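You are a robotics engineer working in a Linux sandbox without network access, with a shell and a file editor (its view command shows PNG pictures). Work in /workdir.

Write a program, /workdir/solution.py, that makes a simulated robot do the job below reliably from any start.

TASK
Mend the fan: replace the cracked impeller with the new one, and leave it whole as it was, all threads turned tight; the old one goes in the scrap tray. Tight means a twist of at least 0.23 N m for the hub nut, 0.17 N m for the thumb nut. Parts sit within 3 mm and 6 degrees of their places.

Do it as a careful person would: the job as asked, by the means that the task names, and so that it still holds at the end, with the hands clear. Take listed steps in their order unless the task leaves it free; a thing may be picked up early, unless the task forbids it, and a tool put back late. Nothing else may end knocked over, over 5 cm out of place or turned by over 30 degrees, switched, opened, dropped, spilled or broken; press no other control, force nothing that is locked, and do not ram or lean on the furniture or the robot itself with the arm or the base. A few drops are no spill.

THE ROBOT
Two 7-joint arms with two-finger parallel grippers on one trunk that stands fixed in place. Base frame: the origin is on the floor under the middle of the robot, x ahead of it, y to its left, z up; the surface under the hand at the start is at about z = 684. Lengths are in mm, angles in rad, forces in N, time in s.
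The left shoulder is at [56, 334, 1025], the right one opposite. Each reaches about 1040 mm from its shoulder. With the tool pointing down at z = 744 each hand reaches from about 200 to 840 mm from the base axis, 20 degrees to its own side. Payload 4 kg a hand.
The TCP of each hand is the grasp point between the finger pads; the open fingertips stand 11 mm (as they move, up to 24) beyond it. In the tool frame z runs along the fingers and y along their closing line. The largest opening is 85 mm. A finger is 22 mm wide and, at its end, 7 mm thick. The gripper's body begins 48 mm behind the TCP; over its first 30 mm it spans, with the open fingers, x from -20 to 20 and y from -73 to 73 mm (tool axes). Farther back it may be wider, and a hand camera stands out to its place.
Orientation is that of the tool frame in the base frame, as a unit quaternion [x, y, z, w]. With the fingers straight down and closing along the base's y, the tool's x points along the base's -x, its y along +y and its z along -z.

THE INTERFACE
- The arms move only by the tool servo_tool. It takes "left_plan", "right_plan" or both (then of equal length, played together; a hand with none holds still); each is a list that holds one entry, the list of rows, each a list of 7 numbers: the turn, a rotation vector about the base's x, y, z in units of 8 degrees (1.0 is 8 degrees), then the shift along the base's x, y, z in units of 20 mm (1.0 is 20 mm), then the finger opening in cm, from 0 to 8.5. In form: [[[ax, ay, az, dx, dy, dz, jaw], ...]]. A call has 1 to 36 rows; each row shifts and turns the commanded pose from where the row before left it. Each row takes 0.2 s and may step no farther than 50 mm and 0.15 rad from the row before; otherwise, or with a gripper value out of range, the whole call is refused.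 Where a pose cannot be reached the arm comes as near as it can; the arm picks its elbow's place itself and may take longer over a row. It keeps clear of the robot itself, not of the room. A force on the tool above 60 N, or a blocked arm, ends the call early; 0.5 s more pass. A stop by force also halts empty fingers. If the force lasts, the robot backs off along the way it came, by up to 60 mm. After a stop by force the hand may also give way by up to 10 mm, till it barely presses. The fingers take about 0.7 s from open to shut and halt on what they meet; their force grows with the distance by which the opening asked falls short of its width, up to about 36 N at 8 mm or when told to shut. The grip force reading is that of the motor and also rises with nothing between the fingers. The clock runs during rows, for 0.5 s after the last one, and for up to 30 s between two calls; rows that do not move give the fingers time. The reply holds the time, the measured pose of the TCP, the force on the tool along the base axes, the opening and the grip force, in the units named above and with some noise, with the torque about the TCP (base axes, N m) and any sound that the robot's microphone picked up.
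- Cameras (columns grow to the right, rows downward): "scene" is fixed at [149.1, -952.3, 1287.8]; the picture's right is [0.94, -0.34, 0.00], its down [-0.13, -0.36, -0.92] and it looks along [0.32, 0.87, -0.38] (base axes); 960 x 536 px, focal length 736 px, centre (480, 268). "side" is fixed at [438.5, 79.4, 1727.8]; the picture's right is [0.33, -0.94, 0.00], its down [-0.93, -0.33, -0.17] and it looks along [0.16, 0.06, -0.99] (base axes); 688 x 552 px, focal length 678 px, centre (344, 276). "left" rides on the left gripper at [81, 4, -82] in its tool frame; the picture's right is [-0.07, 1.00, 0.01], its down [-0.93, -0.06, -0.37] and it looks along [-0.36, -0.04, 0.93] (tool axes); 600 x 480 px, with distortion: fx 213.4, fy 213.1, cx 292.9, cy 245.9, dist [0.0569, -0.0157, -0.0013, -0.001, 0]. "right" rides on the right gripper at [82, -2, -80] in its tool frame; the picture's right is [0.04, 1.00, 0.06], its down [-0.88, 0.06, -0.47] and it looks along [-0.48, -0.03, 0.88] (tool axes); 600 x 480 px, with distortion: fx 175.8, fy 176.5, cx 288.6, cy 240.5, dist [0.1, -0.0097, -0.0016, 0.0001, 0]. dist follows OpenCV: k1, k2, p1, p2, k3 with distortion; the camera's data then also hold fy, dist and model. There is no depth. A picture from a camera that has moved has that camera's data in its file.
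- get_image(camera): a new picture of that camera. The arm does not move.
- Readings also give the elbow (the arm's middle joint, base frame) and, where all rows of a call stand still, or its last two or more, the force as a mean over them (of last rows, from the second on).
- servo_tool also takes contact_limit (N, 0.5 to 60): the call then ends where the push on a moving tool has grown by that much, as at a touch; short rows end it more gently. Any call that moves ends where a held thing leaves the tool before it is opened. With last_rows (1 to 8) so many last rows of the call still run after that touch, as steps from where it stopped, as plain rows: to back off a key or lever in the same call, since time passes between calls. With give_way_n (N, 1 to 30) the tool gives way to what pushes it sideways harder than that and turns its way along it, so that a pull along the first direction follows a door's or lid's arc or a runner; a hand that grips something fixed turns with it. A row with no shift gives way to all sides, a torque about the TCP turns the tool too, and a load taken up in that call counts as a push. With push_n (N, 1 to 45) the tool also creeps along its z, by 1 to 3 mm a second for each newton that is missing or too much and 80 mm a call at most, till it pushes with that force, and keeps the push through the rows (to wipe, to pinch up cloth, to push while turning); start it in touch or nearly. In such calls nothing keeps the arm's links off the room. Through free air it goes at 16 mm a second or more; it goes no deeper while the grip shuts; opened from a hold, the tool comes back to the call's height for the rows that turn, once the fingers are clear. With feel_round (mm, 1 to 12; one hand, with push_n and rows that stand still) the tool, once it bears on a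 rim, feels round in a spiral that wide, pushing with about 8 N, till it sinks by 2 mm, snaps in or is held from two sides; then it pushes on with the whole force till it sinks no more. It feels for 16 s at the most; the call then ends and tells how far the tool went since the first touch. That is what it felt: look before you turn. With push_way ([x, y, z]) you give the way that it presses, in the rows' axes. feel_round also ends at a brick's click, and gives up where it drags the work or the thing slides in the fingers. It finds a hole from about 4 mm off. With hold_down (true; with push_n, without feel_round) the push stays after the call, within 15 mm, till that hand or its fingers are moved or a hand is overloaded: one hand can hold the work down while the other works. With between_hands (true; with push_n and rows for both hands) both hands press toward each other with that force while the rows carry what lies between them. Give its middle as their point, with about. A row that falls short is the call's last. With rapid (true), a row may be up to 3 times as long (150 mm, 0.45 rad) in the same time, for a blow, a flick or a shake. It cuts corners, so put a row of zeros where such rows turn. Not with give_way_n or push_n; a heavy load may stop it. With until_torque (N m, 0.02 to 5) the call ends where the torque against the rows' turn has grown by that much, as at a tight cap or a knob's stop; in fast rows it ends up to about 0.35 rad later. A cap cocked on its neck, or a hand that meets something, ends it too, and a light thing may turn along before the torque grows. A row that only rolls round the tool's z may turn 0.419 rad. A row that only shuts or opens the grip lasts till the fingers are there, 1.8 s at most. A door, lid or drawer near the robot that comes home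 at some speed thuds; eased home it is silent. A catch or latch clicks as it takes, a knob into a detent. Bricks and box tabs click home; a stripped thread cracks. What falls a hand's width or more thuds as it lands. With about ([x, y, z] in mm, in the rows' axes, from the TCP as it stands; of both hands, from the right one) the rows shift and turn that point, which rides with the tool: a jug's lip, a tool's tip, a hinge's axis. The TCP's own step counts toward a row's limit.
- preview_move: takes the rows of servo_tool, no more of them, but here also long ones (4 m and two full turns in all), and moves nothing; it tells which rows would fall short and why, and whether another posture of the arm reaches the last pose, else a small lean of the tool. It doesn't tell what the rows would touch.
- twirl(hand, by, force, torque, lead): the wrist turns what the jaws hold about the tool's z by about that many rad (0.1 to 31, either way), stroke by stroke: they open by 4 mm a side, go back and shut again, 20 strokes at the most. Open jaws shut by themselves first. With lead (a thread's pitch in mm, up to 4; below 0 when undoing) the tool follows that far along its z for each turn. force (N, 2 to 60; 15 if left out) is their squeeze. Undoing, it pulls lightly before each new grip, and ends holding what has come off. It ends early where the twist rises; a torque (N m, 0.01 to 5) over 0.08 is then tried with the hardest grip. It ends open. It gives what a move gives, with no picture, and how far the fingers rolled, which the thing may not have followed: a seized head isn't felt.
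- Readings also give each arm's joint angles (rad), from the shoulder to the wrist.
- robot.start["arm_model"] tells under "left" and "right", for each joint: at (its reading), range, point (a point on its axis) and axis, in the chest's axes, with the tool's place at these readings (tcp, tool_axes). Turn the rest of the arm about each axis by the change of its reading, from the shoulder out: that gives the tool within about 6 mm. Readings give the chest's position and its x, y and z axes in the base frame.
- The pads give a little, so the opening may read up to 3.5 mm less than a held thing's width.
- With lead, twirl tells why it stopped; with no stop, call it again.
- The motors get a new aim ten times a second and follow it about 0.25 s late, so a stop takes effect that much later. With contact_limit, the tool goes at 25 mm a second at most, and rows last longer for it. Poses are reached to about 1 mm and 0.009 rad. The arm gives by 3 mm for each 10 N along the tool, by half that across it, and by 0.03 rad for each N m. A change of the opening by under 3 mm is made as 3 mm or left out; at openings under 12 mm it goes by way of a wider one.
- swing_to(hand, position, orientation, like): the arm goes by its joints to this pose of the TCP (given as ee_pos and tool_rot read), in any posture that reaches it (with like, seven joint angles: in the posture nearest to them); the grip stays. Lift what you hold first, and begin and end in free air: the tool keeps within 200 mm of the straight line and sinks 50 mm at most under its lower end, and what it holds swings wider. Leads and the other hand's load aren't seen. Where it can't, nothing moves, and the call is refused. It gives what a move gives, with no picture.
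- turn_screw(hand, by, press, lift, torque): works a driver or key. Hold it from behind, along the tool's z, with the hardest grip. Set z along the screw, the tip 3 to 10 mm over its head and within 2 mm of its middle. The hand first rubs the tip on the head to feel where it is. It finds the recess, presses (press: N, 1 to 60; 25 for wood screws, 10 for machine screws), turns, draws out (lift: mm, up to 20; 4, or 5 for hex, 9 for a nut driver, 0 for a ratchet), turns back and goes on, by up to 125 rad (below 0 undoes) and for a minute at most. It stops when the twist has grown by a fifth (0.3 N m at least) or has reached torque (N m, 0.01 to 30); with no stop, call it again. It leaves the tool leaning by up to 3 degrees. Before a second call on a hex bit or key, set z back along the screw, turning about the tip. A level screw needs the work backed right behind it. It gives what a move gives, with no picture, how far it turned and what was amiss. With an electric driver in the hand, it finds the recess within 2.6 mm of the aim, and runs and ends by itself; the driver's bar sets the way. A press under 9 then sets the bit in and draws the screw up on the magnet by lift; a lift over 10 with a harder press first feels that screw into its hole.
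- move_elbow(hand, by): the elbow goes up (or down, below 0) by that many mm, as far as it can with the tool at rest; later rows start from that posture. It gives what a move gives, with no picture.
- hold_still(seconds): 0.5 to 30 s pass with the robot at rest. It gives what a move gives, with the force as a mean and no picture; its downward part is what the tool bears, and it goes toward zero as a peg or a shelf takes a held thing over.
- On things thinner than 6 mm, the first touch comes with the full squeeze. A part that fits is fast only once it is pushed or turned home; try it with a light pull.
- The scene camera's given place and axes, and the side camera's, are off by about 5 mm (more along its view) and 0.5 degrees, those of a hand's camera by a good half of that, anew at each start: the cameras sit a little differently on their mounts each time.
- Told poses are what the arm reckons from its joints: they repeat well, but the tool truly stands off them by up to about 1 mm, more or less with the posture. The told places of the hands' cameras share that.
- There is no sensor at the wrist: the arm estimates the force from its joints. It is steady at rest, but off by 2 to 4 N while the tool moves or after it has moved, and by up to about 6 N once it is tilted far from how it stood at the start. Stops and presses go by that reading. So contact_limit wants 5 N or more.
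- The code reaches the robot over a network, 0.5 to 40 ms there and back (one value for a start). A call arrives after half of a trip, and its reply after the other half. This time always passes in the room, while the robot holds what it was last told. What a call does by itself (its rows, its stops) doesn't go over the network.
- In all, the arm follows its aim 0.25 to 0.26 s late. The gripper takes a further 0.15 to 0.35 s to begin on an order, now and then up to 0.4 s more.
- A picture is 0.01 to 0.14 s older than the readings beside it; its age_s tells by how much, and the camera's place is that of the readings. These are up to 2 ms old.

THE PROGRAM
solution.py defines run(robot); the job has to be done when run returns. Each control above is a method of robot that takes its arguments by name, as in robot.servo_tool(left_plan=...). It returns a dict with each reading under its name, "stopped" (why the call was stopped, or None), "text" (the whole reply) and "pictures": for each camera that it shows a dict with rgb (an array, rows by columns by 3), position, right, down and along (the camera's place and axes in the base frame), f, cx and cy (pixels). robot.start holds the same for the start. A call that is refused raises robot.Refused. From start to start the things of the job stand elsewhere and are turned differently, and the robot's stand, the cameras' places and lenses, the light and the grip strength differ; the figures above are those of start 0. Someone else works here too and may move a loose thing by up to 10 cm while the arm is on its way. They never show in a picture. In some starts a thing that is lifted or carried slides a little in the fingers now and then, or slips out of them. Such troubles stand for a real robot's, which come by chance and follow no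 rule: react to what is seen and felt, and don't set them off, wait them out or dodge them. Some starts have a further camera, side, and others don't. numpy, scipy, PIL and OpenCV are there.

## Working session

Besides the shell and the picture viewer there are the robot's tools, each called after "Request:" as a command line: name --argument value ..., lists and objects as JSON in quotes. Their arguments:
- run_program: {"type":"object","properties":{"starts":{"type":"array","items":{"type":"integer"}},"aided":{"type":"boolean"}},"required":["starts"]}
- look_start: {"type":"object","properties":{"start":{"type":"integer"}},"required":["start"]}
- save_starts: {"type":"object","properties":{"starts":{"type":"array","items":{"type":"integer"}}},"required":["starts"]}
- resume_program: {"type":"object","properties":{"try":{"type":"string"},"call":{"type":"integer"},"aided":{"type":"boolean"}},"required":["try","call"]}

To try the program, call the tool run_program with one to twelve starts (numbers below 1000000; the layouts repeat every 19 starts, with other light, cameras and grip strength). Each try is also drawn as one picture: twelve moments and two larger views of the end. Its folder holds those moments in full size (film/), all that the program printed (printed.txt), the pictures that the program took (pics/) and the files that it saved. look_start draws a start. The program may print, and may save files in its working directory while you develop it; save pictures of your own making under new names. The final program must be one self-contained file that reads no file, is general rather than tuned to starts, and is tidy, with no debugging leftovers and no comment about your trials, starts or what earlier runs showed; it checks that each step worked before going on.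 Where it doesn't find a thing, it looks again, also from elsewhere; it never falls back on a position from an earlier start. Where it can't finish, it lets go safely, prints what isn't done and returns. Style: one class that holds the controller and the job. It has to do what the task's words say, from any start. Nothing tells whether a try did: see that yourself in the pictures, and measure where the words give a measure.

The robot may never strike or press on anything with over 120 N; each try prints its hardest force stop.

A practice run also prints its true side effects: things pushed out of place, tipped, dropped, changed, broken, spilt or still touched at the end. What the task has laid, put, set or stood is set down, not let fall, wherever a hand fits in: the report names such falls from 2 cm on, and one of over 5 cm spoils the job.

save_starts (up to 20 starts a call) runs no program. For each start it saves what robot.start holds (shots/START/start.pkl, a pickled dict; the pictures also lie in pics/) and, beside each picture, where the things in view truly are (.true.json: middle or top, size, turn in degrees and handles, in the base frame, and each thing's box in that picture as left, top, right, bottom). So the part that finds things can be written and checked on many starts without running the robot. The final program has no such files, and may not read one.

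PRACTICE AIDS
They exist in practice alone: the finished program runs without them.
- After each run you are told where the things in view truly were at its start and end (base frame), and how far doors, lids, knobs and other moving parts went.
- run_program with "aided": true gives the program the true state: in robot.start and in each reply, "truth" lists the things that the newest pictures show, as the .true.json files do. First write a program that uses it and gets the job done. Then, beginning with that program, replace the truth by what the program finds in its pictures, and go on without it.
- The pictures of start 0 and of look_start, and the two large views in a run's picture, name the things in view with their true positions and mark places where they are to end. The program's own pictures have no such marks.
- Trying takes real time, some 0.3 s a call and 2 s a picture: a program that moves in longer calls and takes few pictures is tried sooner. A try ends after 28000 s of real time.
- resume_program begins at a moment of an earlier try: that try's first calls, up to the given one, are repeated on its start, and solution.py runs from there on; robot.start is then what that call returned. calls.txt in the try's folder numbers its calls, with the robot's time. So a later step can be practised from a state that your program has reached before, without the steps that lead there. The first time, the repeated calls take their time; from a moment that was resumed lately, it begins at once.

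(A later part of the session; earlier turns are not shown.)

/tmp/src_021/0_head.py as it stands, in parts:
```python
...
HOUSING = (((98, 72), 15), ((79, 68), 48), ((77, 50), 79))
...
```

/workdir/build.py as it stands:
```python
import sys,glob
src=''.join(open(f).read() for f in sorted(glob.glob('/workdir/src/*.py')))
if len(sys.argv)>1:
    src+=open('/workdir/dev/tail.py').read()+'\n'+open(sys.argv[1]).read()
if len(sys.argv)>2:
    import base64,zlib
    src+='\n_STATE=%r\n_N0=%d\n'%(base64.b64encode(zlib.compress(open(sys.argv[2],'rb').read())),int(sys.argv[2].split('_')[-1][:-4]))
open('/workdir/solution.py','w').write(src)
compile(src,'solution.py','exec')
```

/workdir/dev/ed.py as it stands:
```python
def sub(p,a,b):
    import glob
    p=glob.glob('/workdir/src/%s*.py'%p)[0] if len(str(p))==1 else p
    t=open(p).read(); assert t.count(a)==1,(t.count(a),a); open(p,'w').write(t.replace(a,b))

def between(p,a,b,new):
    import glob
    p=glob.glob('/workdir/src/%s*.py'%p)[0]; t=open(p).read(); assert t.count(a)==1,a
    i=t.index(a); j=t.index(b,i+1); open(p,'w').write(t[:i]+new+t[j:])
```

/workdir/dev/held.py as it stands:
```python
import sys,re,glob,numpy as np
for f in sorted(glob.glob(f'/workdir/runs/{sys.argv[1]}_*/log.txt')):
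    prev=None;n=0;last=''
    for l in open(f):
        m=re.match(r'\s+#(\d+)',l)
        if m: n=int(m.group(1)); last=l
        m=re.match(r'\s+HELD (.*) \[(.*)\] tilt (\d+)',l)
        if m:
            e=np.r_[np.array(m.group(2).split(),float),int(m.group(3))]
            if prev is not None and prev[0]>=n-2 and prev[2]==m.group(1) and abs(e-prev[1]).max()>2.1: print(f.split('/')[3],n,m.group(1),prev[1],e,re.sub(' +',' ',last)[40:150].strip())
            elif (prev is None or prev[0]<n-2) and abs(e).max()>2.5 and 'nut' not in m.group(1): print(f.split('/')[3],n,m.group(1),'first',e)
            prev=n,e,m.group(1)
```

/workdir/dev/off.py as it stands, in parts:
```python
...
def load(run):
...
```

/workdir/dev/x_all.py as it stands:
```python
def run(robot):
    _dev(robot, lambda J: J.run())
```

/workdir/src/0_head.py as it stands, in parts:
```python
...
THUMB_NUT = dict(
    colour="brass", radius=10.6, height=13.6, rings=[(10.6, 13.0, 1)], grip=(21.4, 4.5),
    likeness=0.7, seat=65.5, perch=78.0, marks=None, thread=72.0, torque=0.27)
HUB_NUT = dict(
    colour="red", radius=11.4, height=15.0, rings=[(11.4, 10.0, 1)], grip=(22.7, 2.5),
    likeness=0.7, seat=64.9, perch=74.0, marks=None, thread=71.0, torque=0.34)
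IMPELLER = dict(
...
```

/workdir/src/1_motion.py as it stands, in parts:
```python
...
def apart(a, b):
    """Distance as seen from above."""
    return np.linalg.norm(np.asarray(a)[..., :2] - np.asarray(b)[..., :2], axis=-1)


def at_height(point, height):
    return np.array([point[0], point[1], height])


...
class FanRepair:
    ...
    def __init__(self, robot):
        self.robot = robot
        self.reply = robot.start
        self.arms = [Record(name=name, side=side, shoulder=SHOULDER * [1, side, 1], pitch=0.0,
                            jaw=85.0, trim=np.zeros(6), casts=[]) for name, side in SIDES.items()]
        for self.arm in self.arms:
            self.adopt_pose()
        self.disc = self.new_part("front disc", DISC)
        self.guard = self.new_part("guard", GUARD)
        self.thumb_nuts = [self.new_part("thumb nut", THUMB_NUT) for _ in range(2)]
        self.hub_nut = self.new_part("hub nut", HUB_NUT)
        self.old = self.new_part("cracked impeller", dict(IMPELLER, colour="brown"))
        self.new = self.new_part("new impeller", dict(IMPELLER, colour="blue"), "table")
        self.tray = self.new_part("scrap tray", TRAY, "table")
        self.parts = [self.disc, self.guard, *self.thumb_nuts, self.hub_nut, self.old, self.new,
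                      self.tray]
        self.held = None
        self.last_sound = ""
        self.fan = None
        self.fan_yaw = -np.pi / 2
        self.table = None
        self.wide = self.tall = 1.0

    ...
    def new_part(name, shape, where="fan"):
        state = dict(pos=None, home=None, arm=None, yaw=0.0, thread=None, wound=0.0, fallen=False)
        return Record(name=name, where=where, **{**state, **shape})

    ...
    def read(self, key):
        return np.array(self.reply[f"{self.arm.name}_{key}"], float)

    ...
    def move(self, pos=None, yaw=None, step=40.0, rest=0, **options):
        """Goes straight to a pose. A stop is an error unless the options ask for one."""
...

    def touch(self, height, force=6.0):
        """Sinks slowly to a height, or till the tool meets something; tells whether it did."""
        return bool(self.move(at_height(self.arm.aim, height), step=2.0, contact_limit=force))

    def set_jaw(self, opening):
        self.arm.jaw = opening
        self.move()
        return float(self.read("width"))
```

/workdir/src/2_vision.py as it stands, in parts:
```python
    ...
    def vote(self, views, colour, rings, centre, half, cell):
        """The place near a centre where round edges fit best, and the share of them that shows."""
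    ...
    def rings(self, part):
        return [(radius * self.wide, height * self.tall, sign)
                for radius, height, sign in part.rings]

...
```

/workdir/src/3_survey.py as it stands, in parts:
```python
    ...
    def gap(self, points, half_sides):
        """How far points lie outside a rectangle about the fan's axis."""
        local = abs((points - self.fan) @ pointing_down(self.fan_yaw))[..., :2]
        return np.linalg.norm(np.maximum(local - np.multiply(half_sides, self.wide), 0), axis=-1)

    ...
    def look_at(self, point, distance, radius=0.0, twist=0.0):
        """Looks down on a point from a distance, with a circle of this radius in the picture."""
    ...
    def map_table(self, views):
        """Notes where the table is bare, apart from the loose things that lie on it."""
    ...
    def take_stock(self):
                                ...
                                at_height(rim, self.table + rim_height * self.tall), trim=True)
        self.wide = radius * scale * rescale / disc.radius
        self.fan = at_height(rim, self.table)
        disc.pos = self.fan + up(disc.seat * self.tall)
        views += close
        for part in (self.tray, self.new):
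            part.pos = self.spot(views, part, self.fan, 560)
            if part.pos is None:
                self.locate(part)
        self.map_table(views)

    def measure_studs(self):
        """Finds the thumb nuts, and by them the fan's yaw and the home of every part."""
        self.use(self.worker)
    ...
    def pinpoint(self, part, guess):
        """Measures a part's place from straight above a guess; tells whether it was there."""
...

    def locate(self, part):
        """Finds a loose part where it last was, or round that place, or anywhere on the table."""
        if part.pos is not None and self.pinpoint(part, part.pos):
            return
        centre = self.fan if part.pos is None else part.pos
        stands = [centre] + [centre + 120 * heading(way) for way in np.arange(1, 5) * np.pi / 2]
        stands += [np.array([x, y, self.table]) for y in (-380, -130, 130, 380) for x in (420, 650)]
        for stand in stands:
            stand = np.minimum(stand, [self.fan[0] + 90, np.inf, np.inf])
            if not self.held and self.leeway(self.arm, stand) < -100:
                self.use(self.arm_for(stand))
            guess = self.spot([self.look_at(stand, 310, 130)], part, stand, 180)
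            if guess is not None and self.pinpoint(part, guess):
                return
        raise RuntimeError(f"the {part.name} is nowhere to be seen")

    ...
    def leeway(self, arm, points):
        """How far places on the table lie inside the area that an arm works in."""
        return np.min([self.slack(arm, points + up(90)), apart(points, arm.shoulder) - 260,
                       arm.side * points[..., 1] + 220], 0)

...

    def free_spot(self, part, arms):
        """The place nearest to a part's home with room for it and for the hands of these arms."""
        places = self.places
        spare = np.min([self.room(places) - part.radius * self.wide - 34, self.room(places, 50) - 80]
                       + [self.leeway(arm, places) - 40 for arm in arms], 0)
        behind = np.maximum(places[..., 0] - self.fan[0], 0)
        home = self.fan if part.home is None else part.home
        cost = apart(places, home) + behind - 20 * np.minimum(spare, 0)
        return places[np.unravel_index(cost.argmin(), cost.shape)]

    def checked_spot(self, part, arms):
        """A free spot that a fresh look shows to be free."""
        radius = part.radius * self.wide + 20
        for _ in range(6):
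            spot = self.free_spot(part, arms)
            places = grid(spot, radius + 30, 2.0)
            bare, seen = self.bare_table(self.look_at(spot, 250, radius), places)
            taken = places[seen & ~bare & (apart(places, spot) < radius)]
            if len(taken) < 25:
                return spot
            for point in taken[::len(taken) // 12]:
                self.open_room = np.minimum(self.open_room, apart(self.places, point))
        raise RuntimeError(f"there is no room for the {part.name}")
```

View /tmp/a.png

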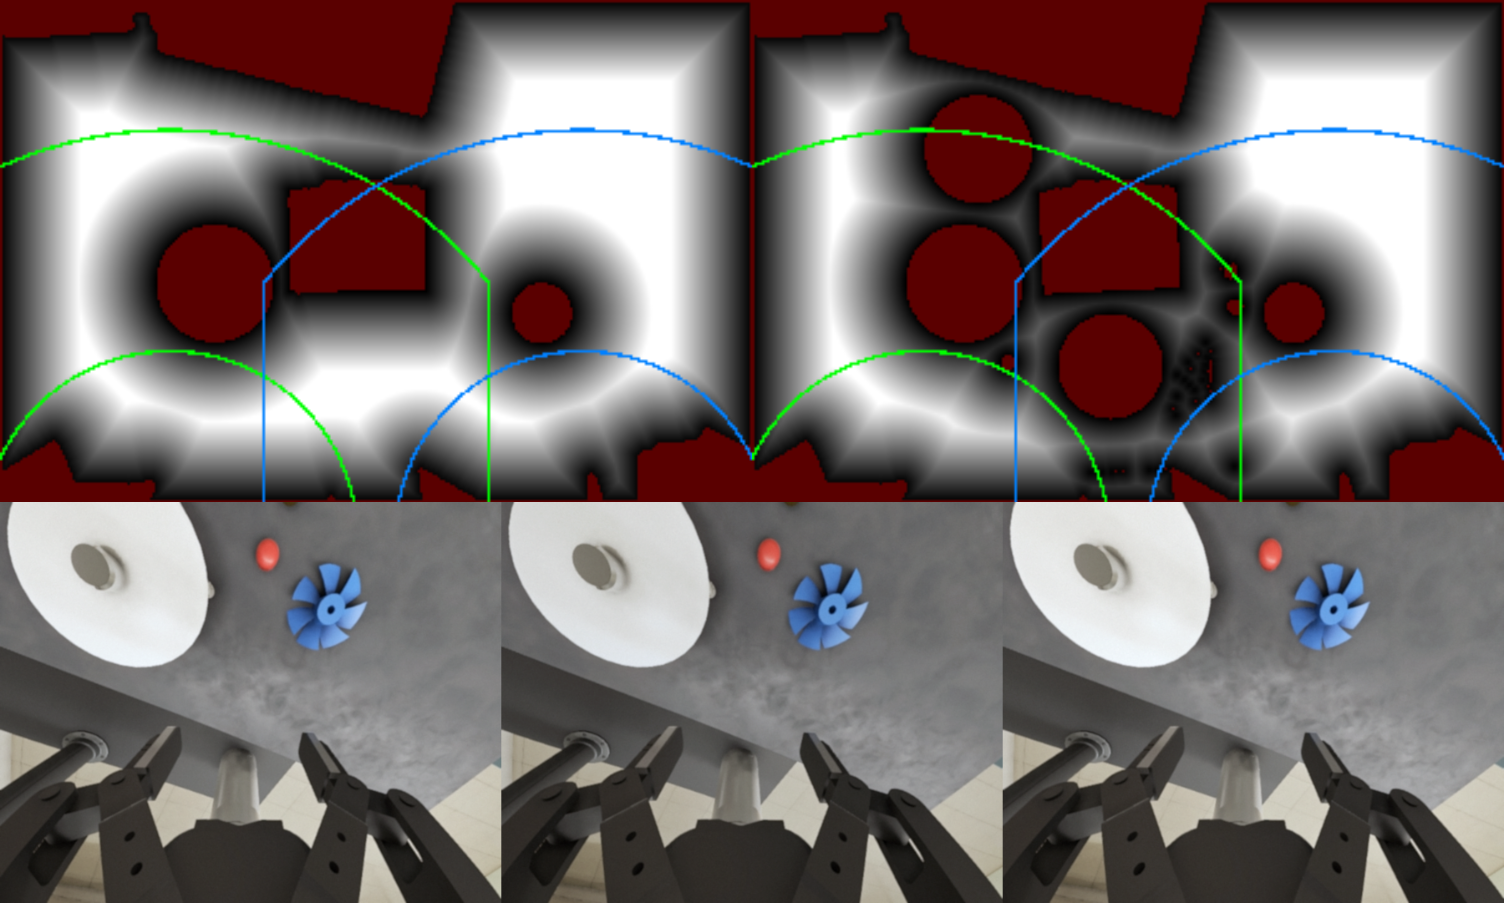

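```bash
cd /workdir && cat > /tmp/b1.py <<'E'
import sys,glob,re,numpy as np
np.set_printoptions(suppress=True,precision=1,linewidth=200)
for r in sorted(glob.glob('/workdir/runs/02[12]_*')):
    E=[];H=[];name=None;first=False
    for l in open(r+'/log.txt'):
        m=re.match(r'\s+#\d+ \d+s (\w) servo .* yaw (\S+)',l)
        if m: yaw=np.radians(float(m[2])); h=m[1]
        m=re.match(r'\s+CMP (thumb|hub).*err \[(.*?)\]',l)
        R=np.array([[np.cos(yaw),np.sin(yaw)],[-np.sin(yaw),np.cos(yaw)]]) if 'yaw' in dir() else None
        if m:
            e=np.array(m[2].split(),float)[:2]
            if np.hypot(*e)<4: E.append(R@e)
        if l.startswith('> pick'): first=True
        m=re.match(r'\s+HELD (thumb|hub) nut \[(.*?)\]',l)
        if m and first:
            H.append(R@np.array(m[2].split(),float)[:2]); first=False
        if l.startswith('END'): end=l.split('trim')[1].strip()
    if len(E)>3: print(r[-11:],'fan',np.mean(E[:2],0),'table',np.mean(E[2:],0),'held',np.mean(H,0) if H else None,end)
E
python3 /tmp/b1.py
```

```text
021_start26 fan [-0.4 -0.1] table [-0.1 -0.3] held [-0.1  0.6] [[-0.85, -0.79, -0.03, 0.07, -0.03, 0.0], [0.24, 0.7, 0.09, 0.09, 0.27, -0.04]]
021_start29 fan [-0.6  0.3] table [-0.1  0.8] held [ 0.2 -0.2] [[-1.01, 1.26, -0.08, -0.01, -0.09, -0.02], [-1.4, 2.73, -1.56, 0.69, -0.65, -0.13]]
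021_start38 fan [-0.6 -0.2] table [-0.5  0.2] held [0.4 0.4] [[-2.83, 0.37, 2.12, -0.16, -0.56, 0.04], [1.33, -2.57, 0.32, -0.02, 0.05, -0.01]]
021_start47 fan [ 0.5 -0.4] table [ 0.6 -0.7] held [-0.1  0.6] [[0.85, 1.28, -0.11, -0.06, 0.03, -0.0], [-5.74, -2.6, -1.1, -0.23, -0.54, 0.04]]
021_start49 fan [1.2 0.1] table [1.  0.4] held [-1.5 -0.2] [[-1.15, 1.53, -1.15, -0.69, 0.17, 0.05], [0.04, 0.79, 0.22, -0.05, 0.01, 0.0]]
021_start66 fan [-0.2  0.8] table [-0.2  0.3] held [ 0.1 -0.6] [[-2.36, 3.82, 0.12, -0.05, -0.09, 0.0], [-4.18, 2.62, -2.11, -0.04, 0.11, 0.06]]
021_start70 fan [ 1.3 -0.7] table [0.8 0. ] held [-0.9  0.4] [[-3.68, 2.63, -1.64, -0.35, 0.59, -2.26], [-2.16, -1.0, -0.16, 0.04, -0.08, 0.0]]
021_start74 fan [-0.8 -0.6] table [-1.2 -0.3] held [0.9 0.4] [[0.72, 5.92, -2.49, -0.88, 0.2, 0.11], [-0.72, -0.56, -0.19, 0.03, -0.03, -0.0]]
022_start61 fan [-0.5 -0.2] table [-0.5 -0.4] held None [[-0.3, 1.8, 0.65, -0.03, -0.55, 0.17], [-4.06, 0.78, 0.55, 0.19, -0.01, -0.0]]
022_start77 fan [-0.3  0.4] table [-0.5  0.3] held [ 0.3 -0.2] [[3.62, 2.19, -8.18, 0.06, -1.1, -0.13], [-0.25, -2.11, -0.37, 0.07, -0.01, 0.0]]
022_start79 fan [ 0.4 -0.2] table [ 0.2 -0.4] held [-0.1 -0.3] [[0.0, 0.0, 0.0, 0.0, 0.0, 0.0], [-2.49, -1.02, -5.54, -0.34, -0.35, 0.32]]
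022_start81 fan [-0.2  0.8] table [-0.1  0.7] held [-0.1 -0.6] [[-0.87, 1.23, 0.93, -0.26, 0.11, -0.13], [0.0, 0.0, 0.0, 0.0, 0.0, 0.0]]
022_start84 fan [-0.2  0.6] table [-0.1  0.6] held [ 0.4 -0.2] [[0.0, 0.0, 0.0, 0.0, 0.0, 0.0], [-1.37, -1.48, 2.31, -0.5, -0.02, 0.08]]
022_start88 fan [-0.6  0.3] table [-0.2  0.2] held [ 0.6 -0.1] [[0.0, 0.0, 0.0, 0.0, 0.0, 0.0], [-5.07, -1.37, -0.76, 0.09, -0.1, -0.03]]
022_start90 fan [-0.3  0.4] table [-0.   0.2] held [ 0.6 -0.1] [[2.24, 3.78, -5.9, -0.06, -0.89, -0.02], [-3.72, 2.26, -0.13, -0.06, -0.06, -0.01]]
022_start94 fan [-1.1  0.1] table [-0.5 -0.1] held [ 0.5 -0. ] [[0.0, 0.0, 0.0, 0.0, 0.0, 0.0], [-0.74, 0.61, -0.27, -0.76, -0.21, 0.03]]
```

```bash
cd /workdir && grep -l "left the tool" runs/*/log.txt; for r in 016_start38 016_start49; do grep -m1 -B7 -A2 "left the tool" runs/$r/log.txt | cut -c1-200| tr -s ' '; done; head -30 runs/020_start49/log.txt | cut -c1-170 | tr -s ' '
```

```text
runs/016_start38/log.txt
runs/016_start49/log.txt
runs/018_start49/log.txt
runs/022_start61/log.txt
 #291 597s l servo [438.8 180.1 710.1] yaw -166.9 F [-0.4 0.7 0.2] Mz 0.08 w 33.2 0.0 j7 0.365 {'contact_limit': 6.0} 
 #292 599s l servo [438.8 180.1 710.2] yaw -166.9 F [-0.5 0.7 0.2] Mz 0.07 w 22.1 52.6 j7 0.365 
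 #293 600s l servo [438.4 180.1 721.7] yaw -166.9 F [-1. 3. -0.5] Mz -0.06 w 22.1 52.6 j7 0.339 
 HELD hub nut [ 0.1 -0.2 -0.2] tilt 0
> insert [5.897,751.105] #293
 #294 601s l servo [438.9 180.1 798.1] yaw -166.9 F [ 1. 1.4 -0.9] Mz 0.03 w 22.1 52.0 j7 0.19 
 HELD hub nut [ 0.6 -0.2 -0.6] tilt 0
 #295 603s l servo [540.5 149.7 798.3] yaw -95.4 F [-0.7 0.6 -0.4] Mz 0.16 w 0.0 39.1 j7 -1.068 stopped in row 10 (left hand): the held thing left the tool; the commanded pose is now the measur
 HELD hub nut [-32.5 50.8 -92.8] tilt 115
!! insert RuntimeError('the left arm was stopped: stopped in row 10 (left hand): the held thing left the tool; the commanded pose is now the measured one')
 #139 323s l servo [574.4 120.8 916.1] yaw -24.4 F [0.9 0.1 0.4] Mz -0.03 w 22.8 87.8 j7 -2.449 
 HELD thumb nut [ 1.3 -0.7 0.1] tilt 0
 #140 324s l servo [575.2 120.7 926.4] yaw -24.6 F [ 1.8 -0.6 -1.3] Mz -0.08 w 22.8 87.6 j7 -2.456 
 HELD thumb nut [ 1.5 -0.6 -0.2] tilt 0
> set_down [[524. 236. 804.]] #140
 #141 325s l servo [574.1 120.7 958.1] yaw -24.6 F [ 1.9 -1.3 -0.7] Mz -0.08 w 22.8 87.1 j7 -2.485 
 HELD thumb nut [ 1.6 -0.6 0.1] tilt 0
 #142 328s l servo [540. 201.1 958.5] yaw -140.5 F [ 0.8 -0.9 0.7] Mz 0.03 w 0.0 63.3 j7 -0.49 heard: thud|stopped in row 15 (left hand): the held thing left the tool; the commanded pose is no
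 HEARD {'stopped': 'stopped in row 15 (left hand): the held thing left the tool; the commanded pose is now the measured one', 'time_s': 328.4, 'heard': 'thud', 'stopped in row 15 (left hand)': 'the h
 HELD thumb nut [ 65.2 173.1 -127.3] tilt 90
 #141 325s l servo [574.2 121.1 926.2] yaw -24.6 F [ 1.8 -0.8 -0.6] Mz -0.03 w 22.8 22.7 j7 -2.452 
 #142 326s l servo [574.3 120.7 958.2] yaw -24.6 F [ 1. 0.1 -0.5] Mz -0.02 w 22.8 23.0 j7 -2.485 
 #143 331s l servo [523.9 236.9 957.5] yaw 168.5 F [ 1.9 -1.4 -0.7] Mz -0.03 w 22.8 22.3 j7 0.351 {'rapid': False} 
 #144 332s l servo [524.1 236.6 957.4] yaw 168.7 F [ 1.8 -1.7 -0.6] Mz -0.01 w 22.8 22.5 j7 0.349 
 #145 332s l servo [524.1 236.6 957.4] yaw 168.7 F [ 1.9 -1.6 -0.8] Mz -0.05 w 22.8 23.0 j7 0.349 
 #146 333s l servo [524.1 236.6 957.4] yaw 168.7 F [ 2. -1.6 -0.7] Mz -0.03 w 22.8 22.7 j7 0.349 
 #147 335s l servo [449.6 250.8 992.1] yaw 168.6 F [ 1.4 -0.3 0.3] Mz 0.02 w 22.8 22.7 j7 0.267 
 #148 336s l servo [449.8 250.7 992. ] yaw 168.6 F [ 1.2 -0.3 0.6] Mz 0.03 w 84.8 0.0 j7 0.267 heard: thud
 HEARD {'stopped': None, 'time_s': 336.3, 'heard': 'thud'} thud
 #149 PIC
 #150 339s l servo [540.4 311.1 991.6] yaw 76.7 F [ 1.5 -0.5 0. ] Mz 0.02 w 84.8 0.0 j7 1.939 
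 #151 340s l servo [540. 310.9 991.9] yaw 76.8 F [ 1.3 -0.7 -0.1] Mz -0.02 w 84.8 0.1 j7 1.936 
 #152 PIC
 #153 345s l servo [512.4 163.2 992.4] yaw -100.0 F [ 1.1 -0.3 -0.2] Mz -0.04 w 84.8 0.0 j7 -1.192 
 #154 346s l servo [512.5 163.4 992.4] yaw -100.1 F [ 1.1 -0.3 0. ] Mz -0.02 w 84.8 0.1 j7 -1.189 
 #155 PIC
 #156 353s l servo [ 523.9 239.8 1059.7] yaw 33.5 F [ 1.3 -1. 0. ] Mz 0.05 w 84.8 0.0 j7 2.464 
 #157 354s l servo [ 490.6 217.1 1049.4] yaw 33.7 F [ 2.5 -0.7 -0.3] Mz 0.0 w 84.8 0.0 j7 2.396 
 #158 355s l servo [ 490.8 217.1 1049.2] yaw 33.7 F [ 2.7 -0.7 -0.4] Mz -0.02 w 84.8 0.0 j7 2.398 
 #159 PIC
 #160 358s l servo [ 524.7 240.9 1058.6] yaw 123.4 F [ 0.8 -1.5 -0.5] Mz 0.06 w 84.8 0.0 j7 1.014 
 #161 360s l servo [547.6 207.5 978.3] yaw 123.5 F [ 1. -0.2 -0.2] Mz 0.04 w 84.8 0.0 j7 1.0 
 #162 361s l servo [546.9 206.4 978.5] yaw 123.5 F [ 1.3 -0.3 -0.1] Mz 0.03 w 84.8 0.1 j7 0.998 
 #163 PIC
 #164 364s l servo [ 525.5 240. 1057.9] yaw -146.1 F [ 1. 0.1 -1.4] Mz -0.06 w 84.8 0.0 j7 -0.396 
 #165 366s l servo [559.5 262.6 978.3] yaw -146.2 F [ 1. -0.7 0.4] Mz -0.02 w 84.8 0.0 j7 -0.281 
 #166 366s l servo [559.1 262.3 978.7] yaw -146.2 F [ 0.6 -0.8 0.6] Mz -0.04 w 84.8 0.1 j7 -0.283 
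 #167 PIC
 #168 369s l servo [ 524.9 240.1 1059. ] yaw -56.5 F [ 1.4 -1. 0.3] Mz -0.02 w 84.8 0.0 j7 -1.742 
 #169 370s l servo [ 502.7 273.7 1048.8] yaw -56.6 F [ 1.4 -1.8 0.4] Mz -0.01 w 84.8 0.0 j7 -1.655 
```

```bash
cd /workdir && head -6 runs/019_start49/log.txt | cut -c1-200 | tr -s ' '; cat > dev/x_t.py <<'E'
def run(robot):
    def go(j,n=1,dz=0,**k):
        o=robot.servo_tool(right_plan=[[[0,0,0,0,0,dz/20,j/10]]*n],**k); print('   ask',j,n,dz,'t',o['time_s'],'z',o['right_ee_pos'][2],'w',o['right_width'],o['right_gripper_force'],o['stopped']); return o
    for d in (3.2,2.5,2.9,3.6,4.5):
        go(23.5-d); go(23.5-d); go(0)
    go(20.3,1,3); go(20.3,1,3); go(20.3,1,3); go(20.3,1,3); go(20.3,2,6)
E
python3 build.py dev/x_t.py
```

```text
 #141 325s l servo [574.2 121.1 926.2] yaw -24.6 F [ 1.8 -0.8 -0.6] Mz -0.03 w 22.8 22.7 j7 -2.452 
 #142 326s l servo [574.3 120.7 958.2] yaw -24.6 F [ 1. 0.1 -0.5] Mz -0.02 w 22.8 23.0 j7 -2.485 
 #143 331s l servo [523.9 236.9 957.5] yaw 168.5 F [ 1.9 -1.4 -0.7] Mz -0.03 w 22.8 22.3 j7 0.351 {'rapid': False} 
 #144 333s l servo [492.1 245.1 873.3] yaw 168.6 F [ 0.5 -1.8 0.6] Mz -0.04 w 22.8 22.7 j7 0.445 
 #145 334s l servo [491.7 245.1 869.7] yaw 168.7 F [ 0.5 -1.7 -0.3] Mz 0.05 w 22.8 22.8 j7 0.449 
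 #146 335s l servo [491.7 245. 869.9] yaw 168.7 F [ 0.4 -1.8 -0.1] Mz 0.06 w 84.8 0.1 j7 0.449 
```

Request:
resume_program --try "022_start61" --call 164 --aided true

```text
start 61: the program ran to its end; ended at 348 s after 20 calls; force stops 0; side effects: fan nut is still touched; picture: runs/023_start61/film.png
truly, at the start (base frame, mm): new impeller middle [436.0, 120.0, 818.0], turned -145.0 degrees; finger guard middle [639.0, 3.0, 900.0], turned -84.0 degrees; hub nut middle [639.0, 3.0, 891.0], turned -84.0 degrees; thumb nut middle [631.0, 74.0, 891.0], turned -84.0 degrees; thumb nut middle [646.0, -68.0, 891.0], turned -84.0 degrees; front disc middle [639.0, 3.0, 908.0], turned -84.0 degrees; cracked impeller middle [640.0, 3.0, 867.0], turned -84.0 degrees; scrap tray top [684.0, -239.0, 808.0], turned -89.0 degrees; scrap tray middle [684.0, -239.0, 820.0], turned -89.0 degrees
truly, at the end (base frame, mm): new impeller middle [436.0, 120.0, 818.0], turned -145.0 degrees; finger guard middle [639.0, 3.0, 900.0], turned -84.0 degrees; hub nut middle [639.0, 3.0, 891.0], turned -84.0 degrees; thumb nut middle [631.0, 74.0, 891.0], turned -84.0 degrees; thumb nut middle [646.0, -67.0, 916.0], turned -76.0 degrees; front disc middle [443.0, -40.0, 850.0], turned -98.0 degrees; cracked impeller middle [640.0, 3.0, 867.0], turned -84.0 degrees; scrap tray top [684.0, -239.0, 808.0], turned -89.0 degrees; scrap tray middle [684.0, -239.0, 820.0], turned -89.0 degrees; leaflet middle [911.0, 35.0, 953.0], turned -89.0 degrees
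   ask 20.3 1 0 t 328.9 z 921.3 w 23.5 24.3 None
   ask 20.3 1 0 t 329.6 z 921.2 w 23.5 24.5 None
   ask 0 1 0 t 330.8 z 921.1 w 23.5 88.3 None
   ask 21.0 1 0 t 332.0 z 922.0 w 23.5 24.1 None
   ask 21.0 1 0 t 332.8 z 921.9 w 23.5 24.1 None
   ask 0 1 0 t 333.9 z 921.7 w 23.5 87.8 None
   ask 20.6 1 0 t 335.2 z 921.6 w 23.5 24.3 None
   ask 20.6 1 0 t 335.9 z 921.6 w 23.5 24.1 None
   ask 0 1 0 t 337.1 z 921.5 w 23.5 87.9 None
   ask 19.9 1 0 t 338.3 z 921.4 w 23.5 32.2 None
   ask 19.9 1 0 t 339.1 z 921.4 w 23.5 32.7 None
   ask 0 1 0 t 340.4 z 921.3 w 23.5 89.3 None
   ask 19.0 1 0 t 341.7 z 921.2 w 23.5 41.2 None
   ask 19.0 1 0 t 342.4 z 921.2 w 23.5 41.0 None
   ask 0 1 0 t 343.6 z 921.1 w 23.5 90.6 None
   ask 20.3 1 3 t 344.9 z 924.3 w 23.5 23.6 None
   ask 20.3 1 3 t 345.6 z 927.5 w 23.5 24.3 None
   ask 20.3 1 3 t 346.4 z 931.1 w 23.5 0.6 None
   ask 20.3 1 3 t 347.1 z 933.2 w 23.5 23.6 None
   ask 20.3 2 6 t 348.1 z 945.1 w 23.5 23.4 None
```

```bash
cd /workdir && cat > dev/x_t.py <<'E'
def run(robot):
    def go(j,n=1,dz=0,**k):
        o=robot.servo_tool(right_plan=[[[0,0,0,0,0,dz/20,j/10]]*n],**k)
        t=[t for t in o['truth'] if 'thumb' in t['name'] and 'centre' in t and t['centre'][1]<0]
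        print('   ask',j,n,dz,'t',o['time_s'],'z',o['right_ee_pos'][2],'w',o['right_width'],o['right_gripper_force'],o['stopped'],[(round(o['right_ee_pos'][2]-x['foot_top_z'][0],1),x['tilt']) for x in t]); return o
    go(0,4,3,contact_limit=12); go(0,1,11); go(0,3)
E
python3 build.py dev/x_t.py
```

```text
(no output)
```

Request:
resume_program --try "022_start61" --call 164 --aided true

```text
start 61: the program ran to its end; ended at 331 s after 3 calls; force stops 0; side effects: fan nut is still touched; picture: runs/024_start61/film.png
truly, at the start (base frame, mm): new impeller middle [436.0, 120.0, 818.0], turned -145.0 degrees; finger guard middle [639.0, 3.0, 900.0], turned -84.0 degrees; hub nut middle [639.0, 3.0, 891.0], turned -84.0 degrees; thumb nut middle [631.0, 74.0, 891.0], turned -84.0 degrees; thumb nut middle [646.0, -68.0, 891.0], turned -84.0 degrees; front disc middle [639.0, 3.0, 908.0], turned -84.0 degrees; cracked impeller middle [640.0, 3.0, 867.0], turned -84.0 degrees; scrap tray top [684.0, -239.0, 808.0], turned -89.0 degrees; scrap tray middle [684.0, -239.0, 820.0], turned -89.0 degrees
truly, at the end (base frame, mm): new impeller middle [436.0, 120.0, 818.0], turned -145.0 degrees; finger guard middle [639.0, 3.0, 900.0], turned -84.0 degrees; hub nut middle [639.0, 3.0, 891.0], turned -84.0 degrees; thumb nut middle [631.0, 74.0, 891.0], turned -84.0 degrees; thumb nut middle [646.0, -68.0, 924.0], turned -76.0 degrees; front disc middle [443.0, -40.0, 850.0], turned -98.0 degrees; cracked impeller middle [640.0, 3.0, 867.0], turned -84.0 degrees; scrap tray top [684.0, -239.0, 808.0], turned -89.0 degrees; scrap tray middle [684.0, -239.0, 820.0], turned -89.0 degrees; leaflet middle [911.0, 35.0, 953.0], turned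 -89.0 degrees
   ask 0 4 3 t 328.9 z 933.1 w 23.5 8.0 None [(29.1, 0)]
   ask 0 1 11 t 329.7 z 944.1 w 23.5 94.4 None [(29.1, 0)]
   ask 0 3 0 t 330.8 z 944.5 w 23.5 93.4 None [(29.5, 0)]
```

```bash
cd /workdir && sed -i 's/^    go(0,4,3.*/    go(0,2); go(0,2,12); go(0,1); go(0,1); go(0,1)/' dev/x_t.py && python3 build.py dev/x_t.py; grep -m1 -B5 -A2 "left the tool" runs/018_start49/log.txt | cut -c1-200| tr -s ' '; cat > /tmp/d1.py <<'E'
import glob,re
for r in sorted(glob.glob('/workdir/runs/0[12]*')):
    try: L=open(r+'/log.txt').read().split('\n')
    except: continue
    prev=None
    for a,b in zip(L,L[1:]):
        m=re.match(r'\s+#(\d+).* w (\S+) (\S+) j7',a)
        if m and 'HELD' in b:
            f=float(m[3])
            if prev and f<0.6*prev and f<15: print(r[-11:],m[1],m[2],prev,f,b.strip())
            prev=f
        elif m: prev=float(m[3])
E
python3 /tmp/d1.py; python3 dev/held.py 016;  python3 dev/held.py 022
```

```text
 #141 325s l servo [574.2 121.1 926.2] yaw -24.6 F [ 1.9 -0.9 -0.6] Mz -0.03 w 22.8 22.7 j7 -2.452 
 #142 327s l servo [574.8 120.8 956.8] yaw -24.6 F [0.6 0.1 0.3] Mz -0.04 w 22.8 23.0 j7 -2.485 
 #143 330s l servo [539.9 200.3 957.5] yaw -140.2 F [ 0.5 -1. 0. ] Mz -0.01 w 19.1 0.1 j7 -0.501 {'rapid': False} heard: thud|stopped in row 15 (left hand): the held thing left the tool; the co
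 HEARD {'stopped': 'stopped in row 15 (left hand): the held thing left the tool; the commanded pose is now the measured one', 'time_s': 330.5, 'heard': 'thud', 'stopped in row 15 (left hand)': 'the h
 #144 331s l servo [540. 200.5 957.4] yaw -140.0 F [ 0.5 -1.1 -0.4] Mz -0.02 w 19.1 0.0 j7 -0.503 {'rapid': False} 
022_start61 165 24.1 93.7 0.0 HELD thumb nut [ -0.1  -0.4 -13.9] tilt 0
016_start38 295 hub nut [ 0.6 -0.2 -0.6  0. ] [-32.5  50.8 -92.8 115. ] aw -95.4 F [-0.7 0.6 -0.4] Mz 0.16 w 0.0 39.1 j7 -1.068 stopped in row 10 (left hand): the held thing left the
016_start38 296 hub nut [-32.5  50.8 -92.8 115. ] [-33.3  51.7 -92.9 123. ] aw -95.4 F [-0.4 -0.1 -0.1] Mz 0.15 w 0.0 38.7 j7 -1.061
016_start39 189 thumb nut [ -16.8 -244.7  -71.7    0. ] [ -16.2 -244.7  -78.     0. ] w -32.3 F [-1.1 -1.1 -1. ] Mz 0.08 w 20.8 79.7 j7 -2.297
016_start39 190 thumb nut [ -16.2 -244.7  -78.     0. ] [ -17.2 -244.5 -107.6    0. ] w -32.3 F [-1. -1.2 -0.7] Mz -0.02 w 20.8 80.0 j7 -2.325
016_start39 191 thumb nut [ -17.2 -244.5 -107.6    0. ] [ 137.6 -277.8 -107.4    0. ] w 85.9 F [-1.9 -0.8 -0.4] Mz 0.03 w 20.8 79.5 j7 1.148
016_start39 192 thumb nut [ 137.6 -277.8 -107.4    0. ] [ 138.5 -278.8  -14.3    0. ] w 86.0 F [-1.6 -0.4 0. ] Mz 0.15 w 20.8 79.9 j7 1.164
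016_start39 193 thumb nut [ 138.5 -278.8  -14.3    0. ] [ 138.  -277.6   -0.     0. ] w 85.9 F [-2.1 0. 2. ] Mz 0.18 w 20.8 80.0 j7 1.161 {'contact_limit': 6.0} TOUCH
016_start39 304 new impeller first [-4.4  0.7 -0.3  0. ]
016_start39 306 new impeller [-5.3  0.4  0.4  0. ] [-3.3 -3.7 -0.2  0. ] -116.5 F [1.1 1.3 0.5] Mz 0.29 w 27.9 79.7 j7 -0.595
016_start41 467 front disc [ 0.4 -0.5  0.4  0. ] [ 0.3  0.3 -3.4  1. ] ] yaw -150.0 F [ 0.5 1.9 -0.8] Mz -0.08 w 28.8 46.4 j7 -0.028
016_start49 142 thumb nut [ 1.6 -0.6  0.1  0. ] [  65.2  173.1 -127.3   90. ] w -140.5 F [ 0.8 -0.9 0.7] Mz 0.03 w 0.0 63.3 j7 -0.49 heard: thud|stopped in row 15 (left hand): the held thi
016_start49 143 thumb nut [  65.2  173.1 -127.3   90. ] [ -11.8 -331.9 -126.2    0. ] w -140.5 F [ 0.7 -1.1 0.8] Mz 0.04 w 0.0 70.0 j7 -0.49
016_start49 238 new impeller [ 1.8  0.4 -0.2  0. ] [-0.9  1.  -0.5  1. ] -84.7 F [-1.1 -1.4 -0.7] Mz -0.19 w 30.0 87.5 j7 0.253
016_start50 325 guard [-0.3  1.4 -0.   0. ] [ 0.4  3.2 -5.8  5. ] yaw -154.5 F [-1.3 1.1 0.7] Mz 0.04 w 22.0 67.6 j7 0.269 {'push_n': 8, 'feel_round': 4} the right tool went s
016_start50 326 guard [ 0.4  3.2 -5.8  5. ] [ 0.7  1.8 -3.2  2. ] aw -154.2 F [-1.4 3.2 -0.2] Mz 0.04 w 22.0 67.9 j7 0.223 {'contact_limit': 6.0} TOUCH
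016_start50 332 guard [ 0.2  1.2 -2.3  2. ] [-0.3  0.5  0.8  0. ] w -134.5 F [-1.6 1.5 0.2] Mz 0.02 w 22.0 67.7 j7 0.188 {'contact_limit': 6.0} TOUCH
016_start50 485 front disc [0.2 1.3 0.8 0. ] [ 0.3 -0.8 -1.7  2. ] yaw 163.9 F [-2. 1.2 -2.6] Mz 0.03 w 25.2 67.8 j7 -1.216
016_start50 493 front disc [ 0.1 -0.2 -2.1  2. ] [-1.5  2.3 -3.3  3. ] yaw 165.9 F [-0.9 1.3 1.2] Mz 0.03 w 25.2 67.9 j7 -1.216 {'push_n': 8, 'feel_round': 4} the right tool went si
016_start54 144 thumb nut [-114.    77.1  -71.7    0. ] [-113.7   78.   -78.8    0. ] -25.2 F [-0.2 -0.2 1.4] Mz 0.0 w 20.5 95.4 j7 -2.506
016_start54 145 thumb nut [-113.7   78.   -78.8    0. ] [-113.6   77.8 -106.6    0. ] w -25.2 F [-1.6 -0.1 -0.2] Mz 0.16 w 20.5 95.9 j7 -2.527
016_start54 146 thumb nut [-113.6   77.8 -106.6    0. ] [  49.3  -23.8 -107.3    0. ] aw 161.7 F [-1.1 -0.2 -0.3] Mz 0.06 w 20.5 95.6 j7 0.384
016_start54 147 thumb nut [  49.3  -23.8 -107.3    0. ] [ 49.2 -23.2 -13.4   0. ] aw 161.7 F [-1.1 -1. 1.6] Mz 0.2 w 20.5 96.0 j7 0.485
016_start54 148 thumb nut [ 49.2 -23.2 -13.4   0. ] [ 48.3 -23.3  -1.4   0. ] aw 161.7 F [-0.3 0.1 -0.4] Mz 0.08 w 20.5 96.2 j7 0.496 {'contact_limit': 6.0} TOUCH
022_start61 165 thumb nut [0.1 0.1 0.7 0. ] [ -0.1  -0.4 -13.9   0. ] aw -1.1 F [ 0.4 -0.5 2.1] Mz -0.08 w 24.1 0.0 j7 2.33 {'contact_limit': 12}
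022_start61 166 thumb nut [ -0.1  -0.4 -13.9   0. ] [ -0.1  -0.4 -24.9   0. ] aw -1.1 F [-1.2 0.2 2.3] Mz -0.12 w 19.9 0.1 j7 2.34 stopped in row 1 (right hand): the held thing left the to
022_start63 119 thumb nut [-0.9 -0.6 -2.   1. ] [ 1.8 -0.7 -1.   1. ] yaw -168.4 F [0.2 0.7 0. ] Mz -0.17 w 21.1 21.9 j7 0.129
022_start63 382 new impeller [ 0.6 -0.8 -3.3  3. ] [ 0.5 -1.2 -0.7  1. ] w -130.3 F [-0.7 1.1 2.1] Mz -0.06 w 28.5 63.7 j7 0.45 {'contact_limit': 6.0} TOUCH
022_start77 193 guard [-0.5  0.3  0.7  0. ] [ 0.4  0.8 -1.9  0. ] yaw 144.5 F [ 0.3 0.6 -2.2] Mz -0.01 w 22.4 92.9 j7 -0.424
022_start90 182 guard [0.6 0.4 0.5 0. ] [ 0.4  0.3 -4.3  0. ] yaw 153.2 F [-0.2 1. -0.6] Mz 0.23 w 24.5 48.7 j7 -0.848
022_start94 115 thumb nut [-1.3  0.3 -1.2  0. ] [ 1.   0.3 -0.7  0. ] yaw -176.6 F [ 1.3 -0.4 -1.5] Mz -0.25 w 22.0 22.3 j7 -0.005
```

Request:
resume_program --try "022_start61" --call 164 --aided true

```text
start 61: the program ran to its end; ended at 332 s after 5 calls; force stops 0; side effects: fan nut is still touched; picture: runs/025_start61/film.png
truly, at the start (base frame, mm): new impeller middle [436.0, 120.0, 818.0], turned -145.0 degrees; finger guard middle [639.0, 3.0, 900.0], turned -84.0 degrees; hub nut middle [639.0, 3.0, 891.0], turned -84.0 degrees; thumb nut middle [631.0, 74.0, 891.0], turned -84.0 degrees; thumb nut middle [646.0, -68.0, 891.0], turned -84.0 degrees; front disc middle [639.0, 3.0, 908.0], turned -84.0 degrees; cracked impeller middle [640.0, 3.0, 867.0], turned -84.0 degrees; scrap tray top [684.0, -239.0, 808.0], turned -89.0 degrees; scrap tray middle [684.0, -239.0, 820.0], turned -89.0 degrees
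truly, at the end (base frame, mm): new impeller middle [436.0, 120.0, 818.0], turned -145.0 degrees; finger guard middle [639.0, 3.0, 900.0], turned -84.0 degrees; hub nut middle [639.0, 3.0, 891.0], turned -84.0 degrees; thumb nut middle [631.0, 74.0, 891.0], turned -84.0 degrees; thumb nut middle [646.0, -68.0, 925.0], turned -76.0 degrees; front disc middle [443.0, -40.0, 850.0], turned -98.0 degrees; cracked impeller middle [640.0, 3.0, 867.0], turned -84.0 degrees; scrap tray top [684.0, -239.0, 808.0], turned -89.0 degrees; scrap tray middle [684.0, -239.0, 820.0], turned -89.0 degrees; leaflet middle [911.0, 35.0, 953.0], turned -89.0 degrees
   ask 0 2 0 t 328.5 z 921.7 w 23.5 93.5 None [(28.7, 0)]
   ask 0 2 12 t 329.5 z 945.5 w 23.5 25.4 None [(28.5, 0)]
   ask 0 1 0 t 330.2 z 945.7 w 23.5 93.6 None [(29.7, 0)]
   ask 0 1 0 t 331.0 z 945.6 w 23.5 93.6 None [(29.6, 0)]
   ask 0 1 0 t 331.7 z 945.6 w 23.5 93.8 None [(29.6, 0)]
```

```bash
cd /workdir && cp -r src /tmp/src_022 && cat > /tmp/e3.py <<'E'
exec(open('/workdir/dev/ed.py').read())
# touch that is confirmed
between(1,"    def touch(self","    def set_jaw",'''    def touch(self, height, force=6.0):
        """Sinks slowly to a height, or till the tool meets something; tells whether it did.

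        The force reading drifts, so a touch counts only if it is felt twice at one place.
        """
        felt = np.inf
        while self.move(at_height(self.arm.aim, height), step=2.0, contact_limit=force):
            if self.read("ee_pos")[2] > felt - 1:
                return True
            felt = self.read("ee_pos")[2]
        return False

''')
sub(1,"        self.fan = None\n","        self.fan = self.worker = self.relay = None\n")
sub(0,"rings=[(10.6, 13.0, 1)], grip=(21.4, 4.5),\n    likeness=0.7, seat=65.5, perch=78.0, marks=None, thread=72.0, torque=0.27)",
      "rings=[(10.6, 13.0, 1)], grip=(21.4, 2.0),\n    likeness=0.7, seat=65.5, perch=78.0, marks=None, thread=72.0, torque=0.27, fenced=2.5)")
sub(0,"thread=71.0, torque=0.34)","thread=71.0, torque=0.34)")
sub(1,"wound=0.0, fallen=False)","wound=0.0, fenced=0.0,\n                     fallen=False)")
# seeing moved things, relay spot
between(3,"    def checked_spot(self","@@END@@",'') if False else None
s=open('/workdir/src/3_survey.py').read()
s=s[:s.index("    def free_spot(self")]+'''    def free_spot(self, part, arms, berth=80):
        """The place nearest to a part's home with room for it and for the hands of these arms."""
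        places = self.places
        room = self.room(places)
        if self.relay is not None and len(arms) == 1:
            room = np.minimum(room, apart(places, self.relay) - self.new.radius * self.wide)
        spare = np.min([room - part.radius * self.wide - 34, self.room(places, 50) - berth]
                       + [self.leeway(arm, places) - 40 for arm in arms], 0)
        behind = np.maximum(places[..., 0] - self.fan[0], 0)
        home = self.fan if part.home is None else part.home
        cost = apart(places, home) + behind - 20 * np.minimum(spare, 0)
        return places[np.unravel_index(cost.argmin(), cost.shape)]

    def checked_spot(self, part, arms):
        """A free spot that is still free after a fresh look at it."""
        spot = self.free_spot(part, arms)
        for _ in range(4):
            self.look_round(spot)
            seen, spot = spot, self.free_spot(part, arms)
            if apart(seen, spot) < 30:
                break
        return spot
'''
open('/workdir/src/3_survey.py','w').write(s)
sub(3,"""                self.locate(part)
        self.map_table(views)
""","""                self.locate(part)
        self.map_table(views)
        if min(self.leeway(self.worker, part.pos) for part in (self.tray, self.new)) < 15:
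            self.relay = self.free_spot(self.new, self.arms)
""")
between(3,"    def locate(self","        centre = self.fan if part.pos",'''    def look_round(self, point):
        """Looks at the table round a point and notes which loose things have been moved."""
        view = self.look_at(point, 270, 110)
        known = [part for part in self.parts if part.where == "table" and part.pos is not None]
        for part in known:
            if part is not self.old and self.spot([view], part, part.pos, 15) is None:
                pos = self.spot([view], part, part.pos, 125)
                if pos is not None and self.gap(pos, HOUSING[0][0]) > part.radius / 2 and all(
                        apart(pos, other.pos) > 18 for other in known if other is not part):
                    part.pos = pos

    def locate(self, part):
        """Finds a loose part where it last was, or round that place, or anywhere on the table."""
        if part.pos is not None:
            self.look_round(part.pos)
            if self.pinpoint(part, part.pos):
                return
''')
E
cat dev/ed.py; python3 /tmp/e3.py; python3 build.py dev/x_all.py
cat > /tmp/f1.py <<'E'
exec(open('/workdir/dev/off.py').read())
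import collections
S=collections.defaultdict(list)
for r in sorted(glob.glob('/workdir/runs/022_*')+glob.glob('/workdir/runs/021_*')):
    run=r.split('/')[-1]
    J,V=load(run); tr=[a.trim for a in J.arms]
    fs=sorted(glob.glob(r+'/state_*.pkl')); st=pickle.load(open(fs[-1],'rb'))
    J.fan,J.fan_yaw=st['fan'],st['fan_yaw']
    for n,v in V.items():
        if not 225<v.eye[2]-J.table<330 or n<45: continue
        for part in (J.disc,J.guard,J.thumb_nuts[0],J.hub_nut,J.new):
            ts=[t for t in v.d['truth'] if part.name in t['name'] and abs(t['foot_top_z'][0]-J.table)<4]
            P=[at_height(t['centre'],J.table) for t in ts]
            for p in P:
                q,s=J.vote([v],part.colour,J.rings(part),p,15,1.5)
                if apart(p,v.eye)<200: S[part.name,'true'].append(s)
            c=at_height(v.eye,J.table)+np.r_[np.random.uniform(-200,200,2),0]
            q,s=J.vote([v],part.colour,J.rings(part),c,125,1.5)
            if all(apart(q,p)>18 for p in P) and J.gap(q,HOUSING[0][0])>part.radius/2:
                S[part.name,'false'].append(s)
                if s>part.likeness: print(run,n,part.name,q,round(s,2),P)
for k in sorted(S): print(k,len(S[k]),np.percentile(S[k],[0,5,25,50,75,95,100]).round(2))
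E
time python3 /tmp/f1.py
```

```text
def sub(p,a,b):
    import glob
    p=glob.glob('/workdir/src/%s*.py'%p)[0] if len(str(p))==1 else p
    t=open(p).read(); assert t.count(a)==1,(t.count(a),a); open(p,'w').write(t.replace(a,b))

def between(p,a,b,new):
    import glob
    p=glob.glob('/workdir/src/%s*.py'%p)[0]; t=open(p).read(); assert t.count(a)==1,a
    i=t.index(a); j=t.index(b,i+1); open(p,'w').write(t[:i]+new+t[j:])
021_start49 80 guard [ 458.21 -259.5   804.04] 0.41 []
021_start63 241 guard [ 458.45 -254.85  699.34] 0.55 [array([ 465.  , -236.  ,  699.34])]
022_start42 139 hub nut [ 638.59 -182.06  802.84] 0.71 []
022_start42 169 hub nut [ 638.29 -183.    802.84] 0.71 []
022_start61 371 thumb nut [ 645.45 -126.96  803.14] 0.71 []
022_start84 69 thumb nut [571.49  29.84 714.24] 0.79 []
022_start90 419 hub nut [ 612.1  -199.66  801.74] 0.86 []
('front disc', 'false') 199 [0.01 0.07 0.14 0.19 0.23 0.35 0.44]
('front disc', 'true') 131 [0.18 0.74 0.89 0.95 0.97 0.98 0.98]
('guard', 'false') 192 [0.05 0.1  0.15 0.18 0.22 0.3  0.55]
('guard', 'true') 16 [0.   0.   0.67 0.69 0.71 0.79 0.81]
('hub nut', 'false') 236 [0.   0.01 0.03 0.09 0.35 0.55 0.86]
('hub nut', 'true') 31 [0.84 0.96 0.98 0.98 0.98 0.98 0.99]
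('new impeller', 'false') 279 [0.   0.01 0.03 0.03 0.04 0.16 0.25]
('new impeller', 'true') 97 [0.   0.26 0.67 0.7  0.72 0.78 0.79]
('thumb nut', 'false') 185 [0.   0.01 0.02 0.06 0.21 0.57 0.79]
('thumb nut', 'true') 99 [0.   0.   0.3  0.97 0.98 0.99 0.99]
real	1m25.870s
user	1m24.772s
sys	0m1.701s
```

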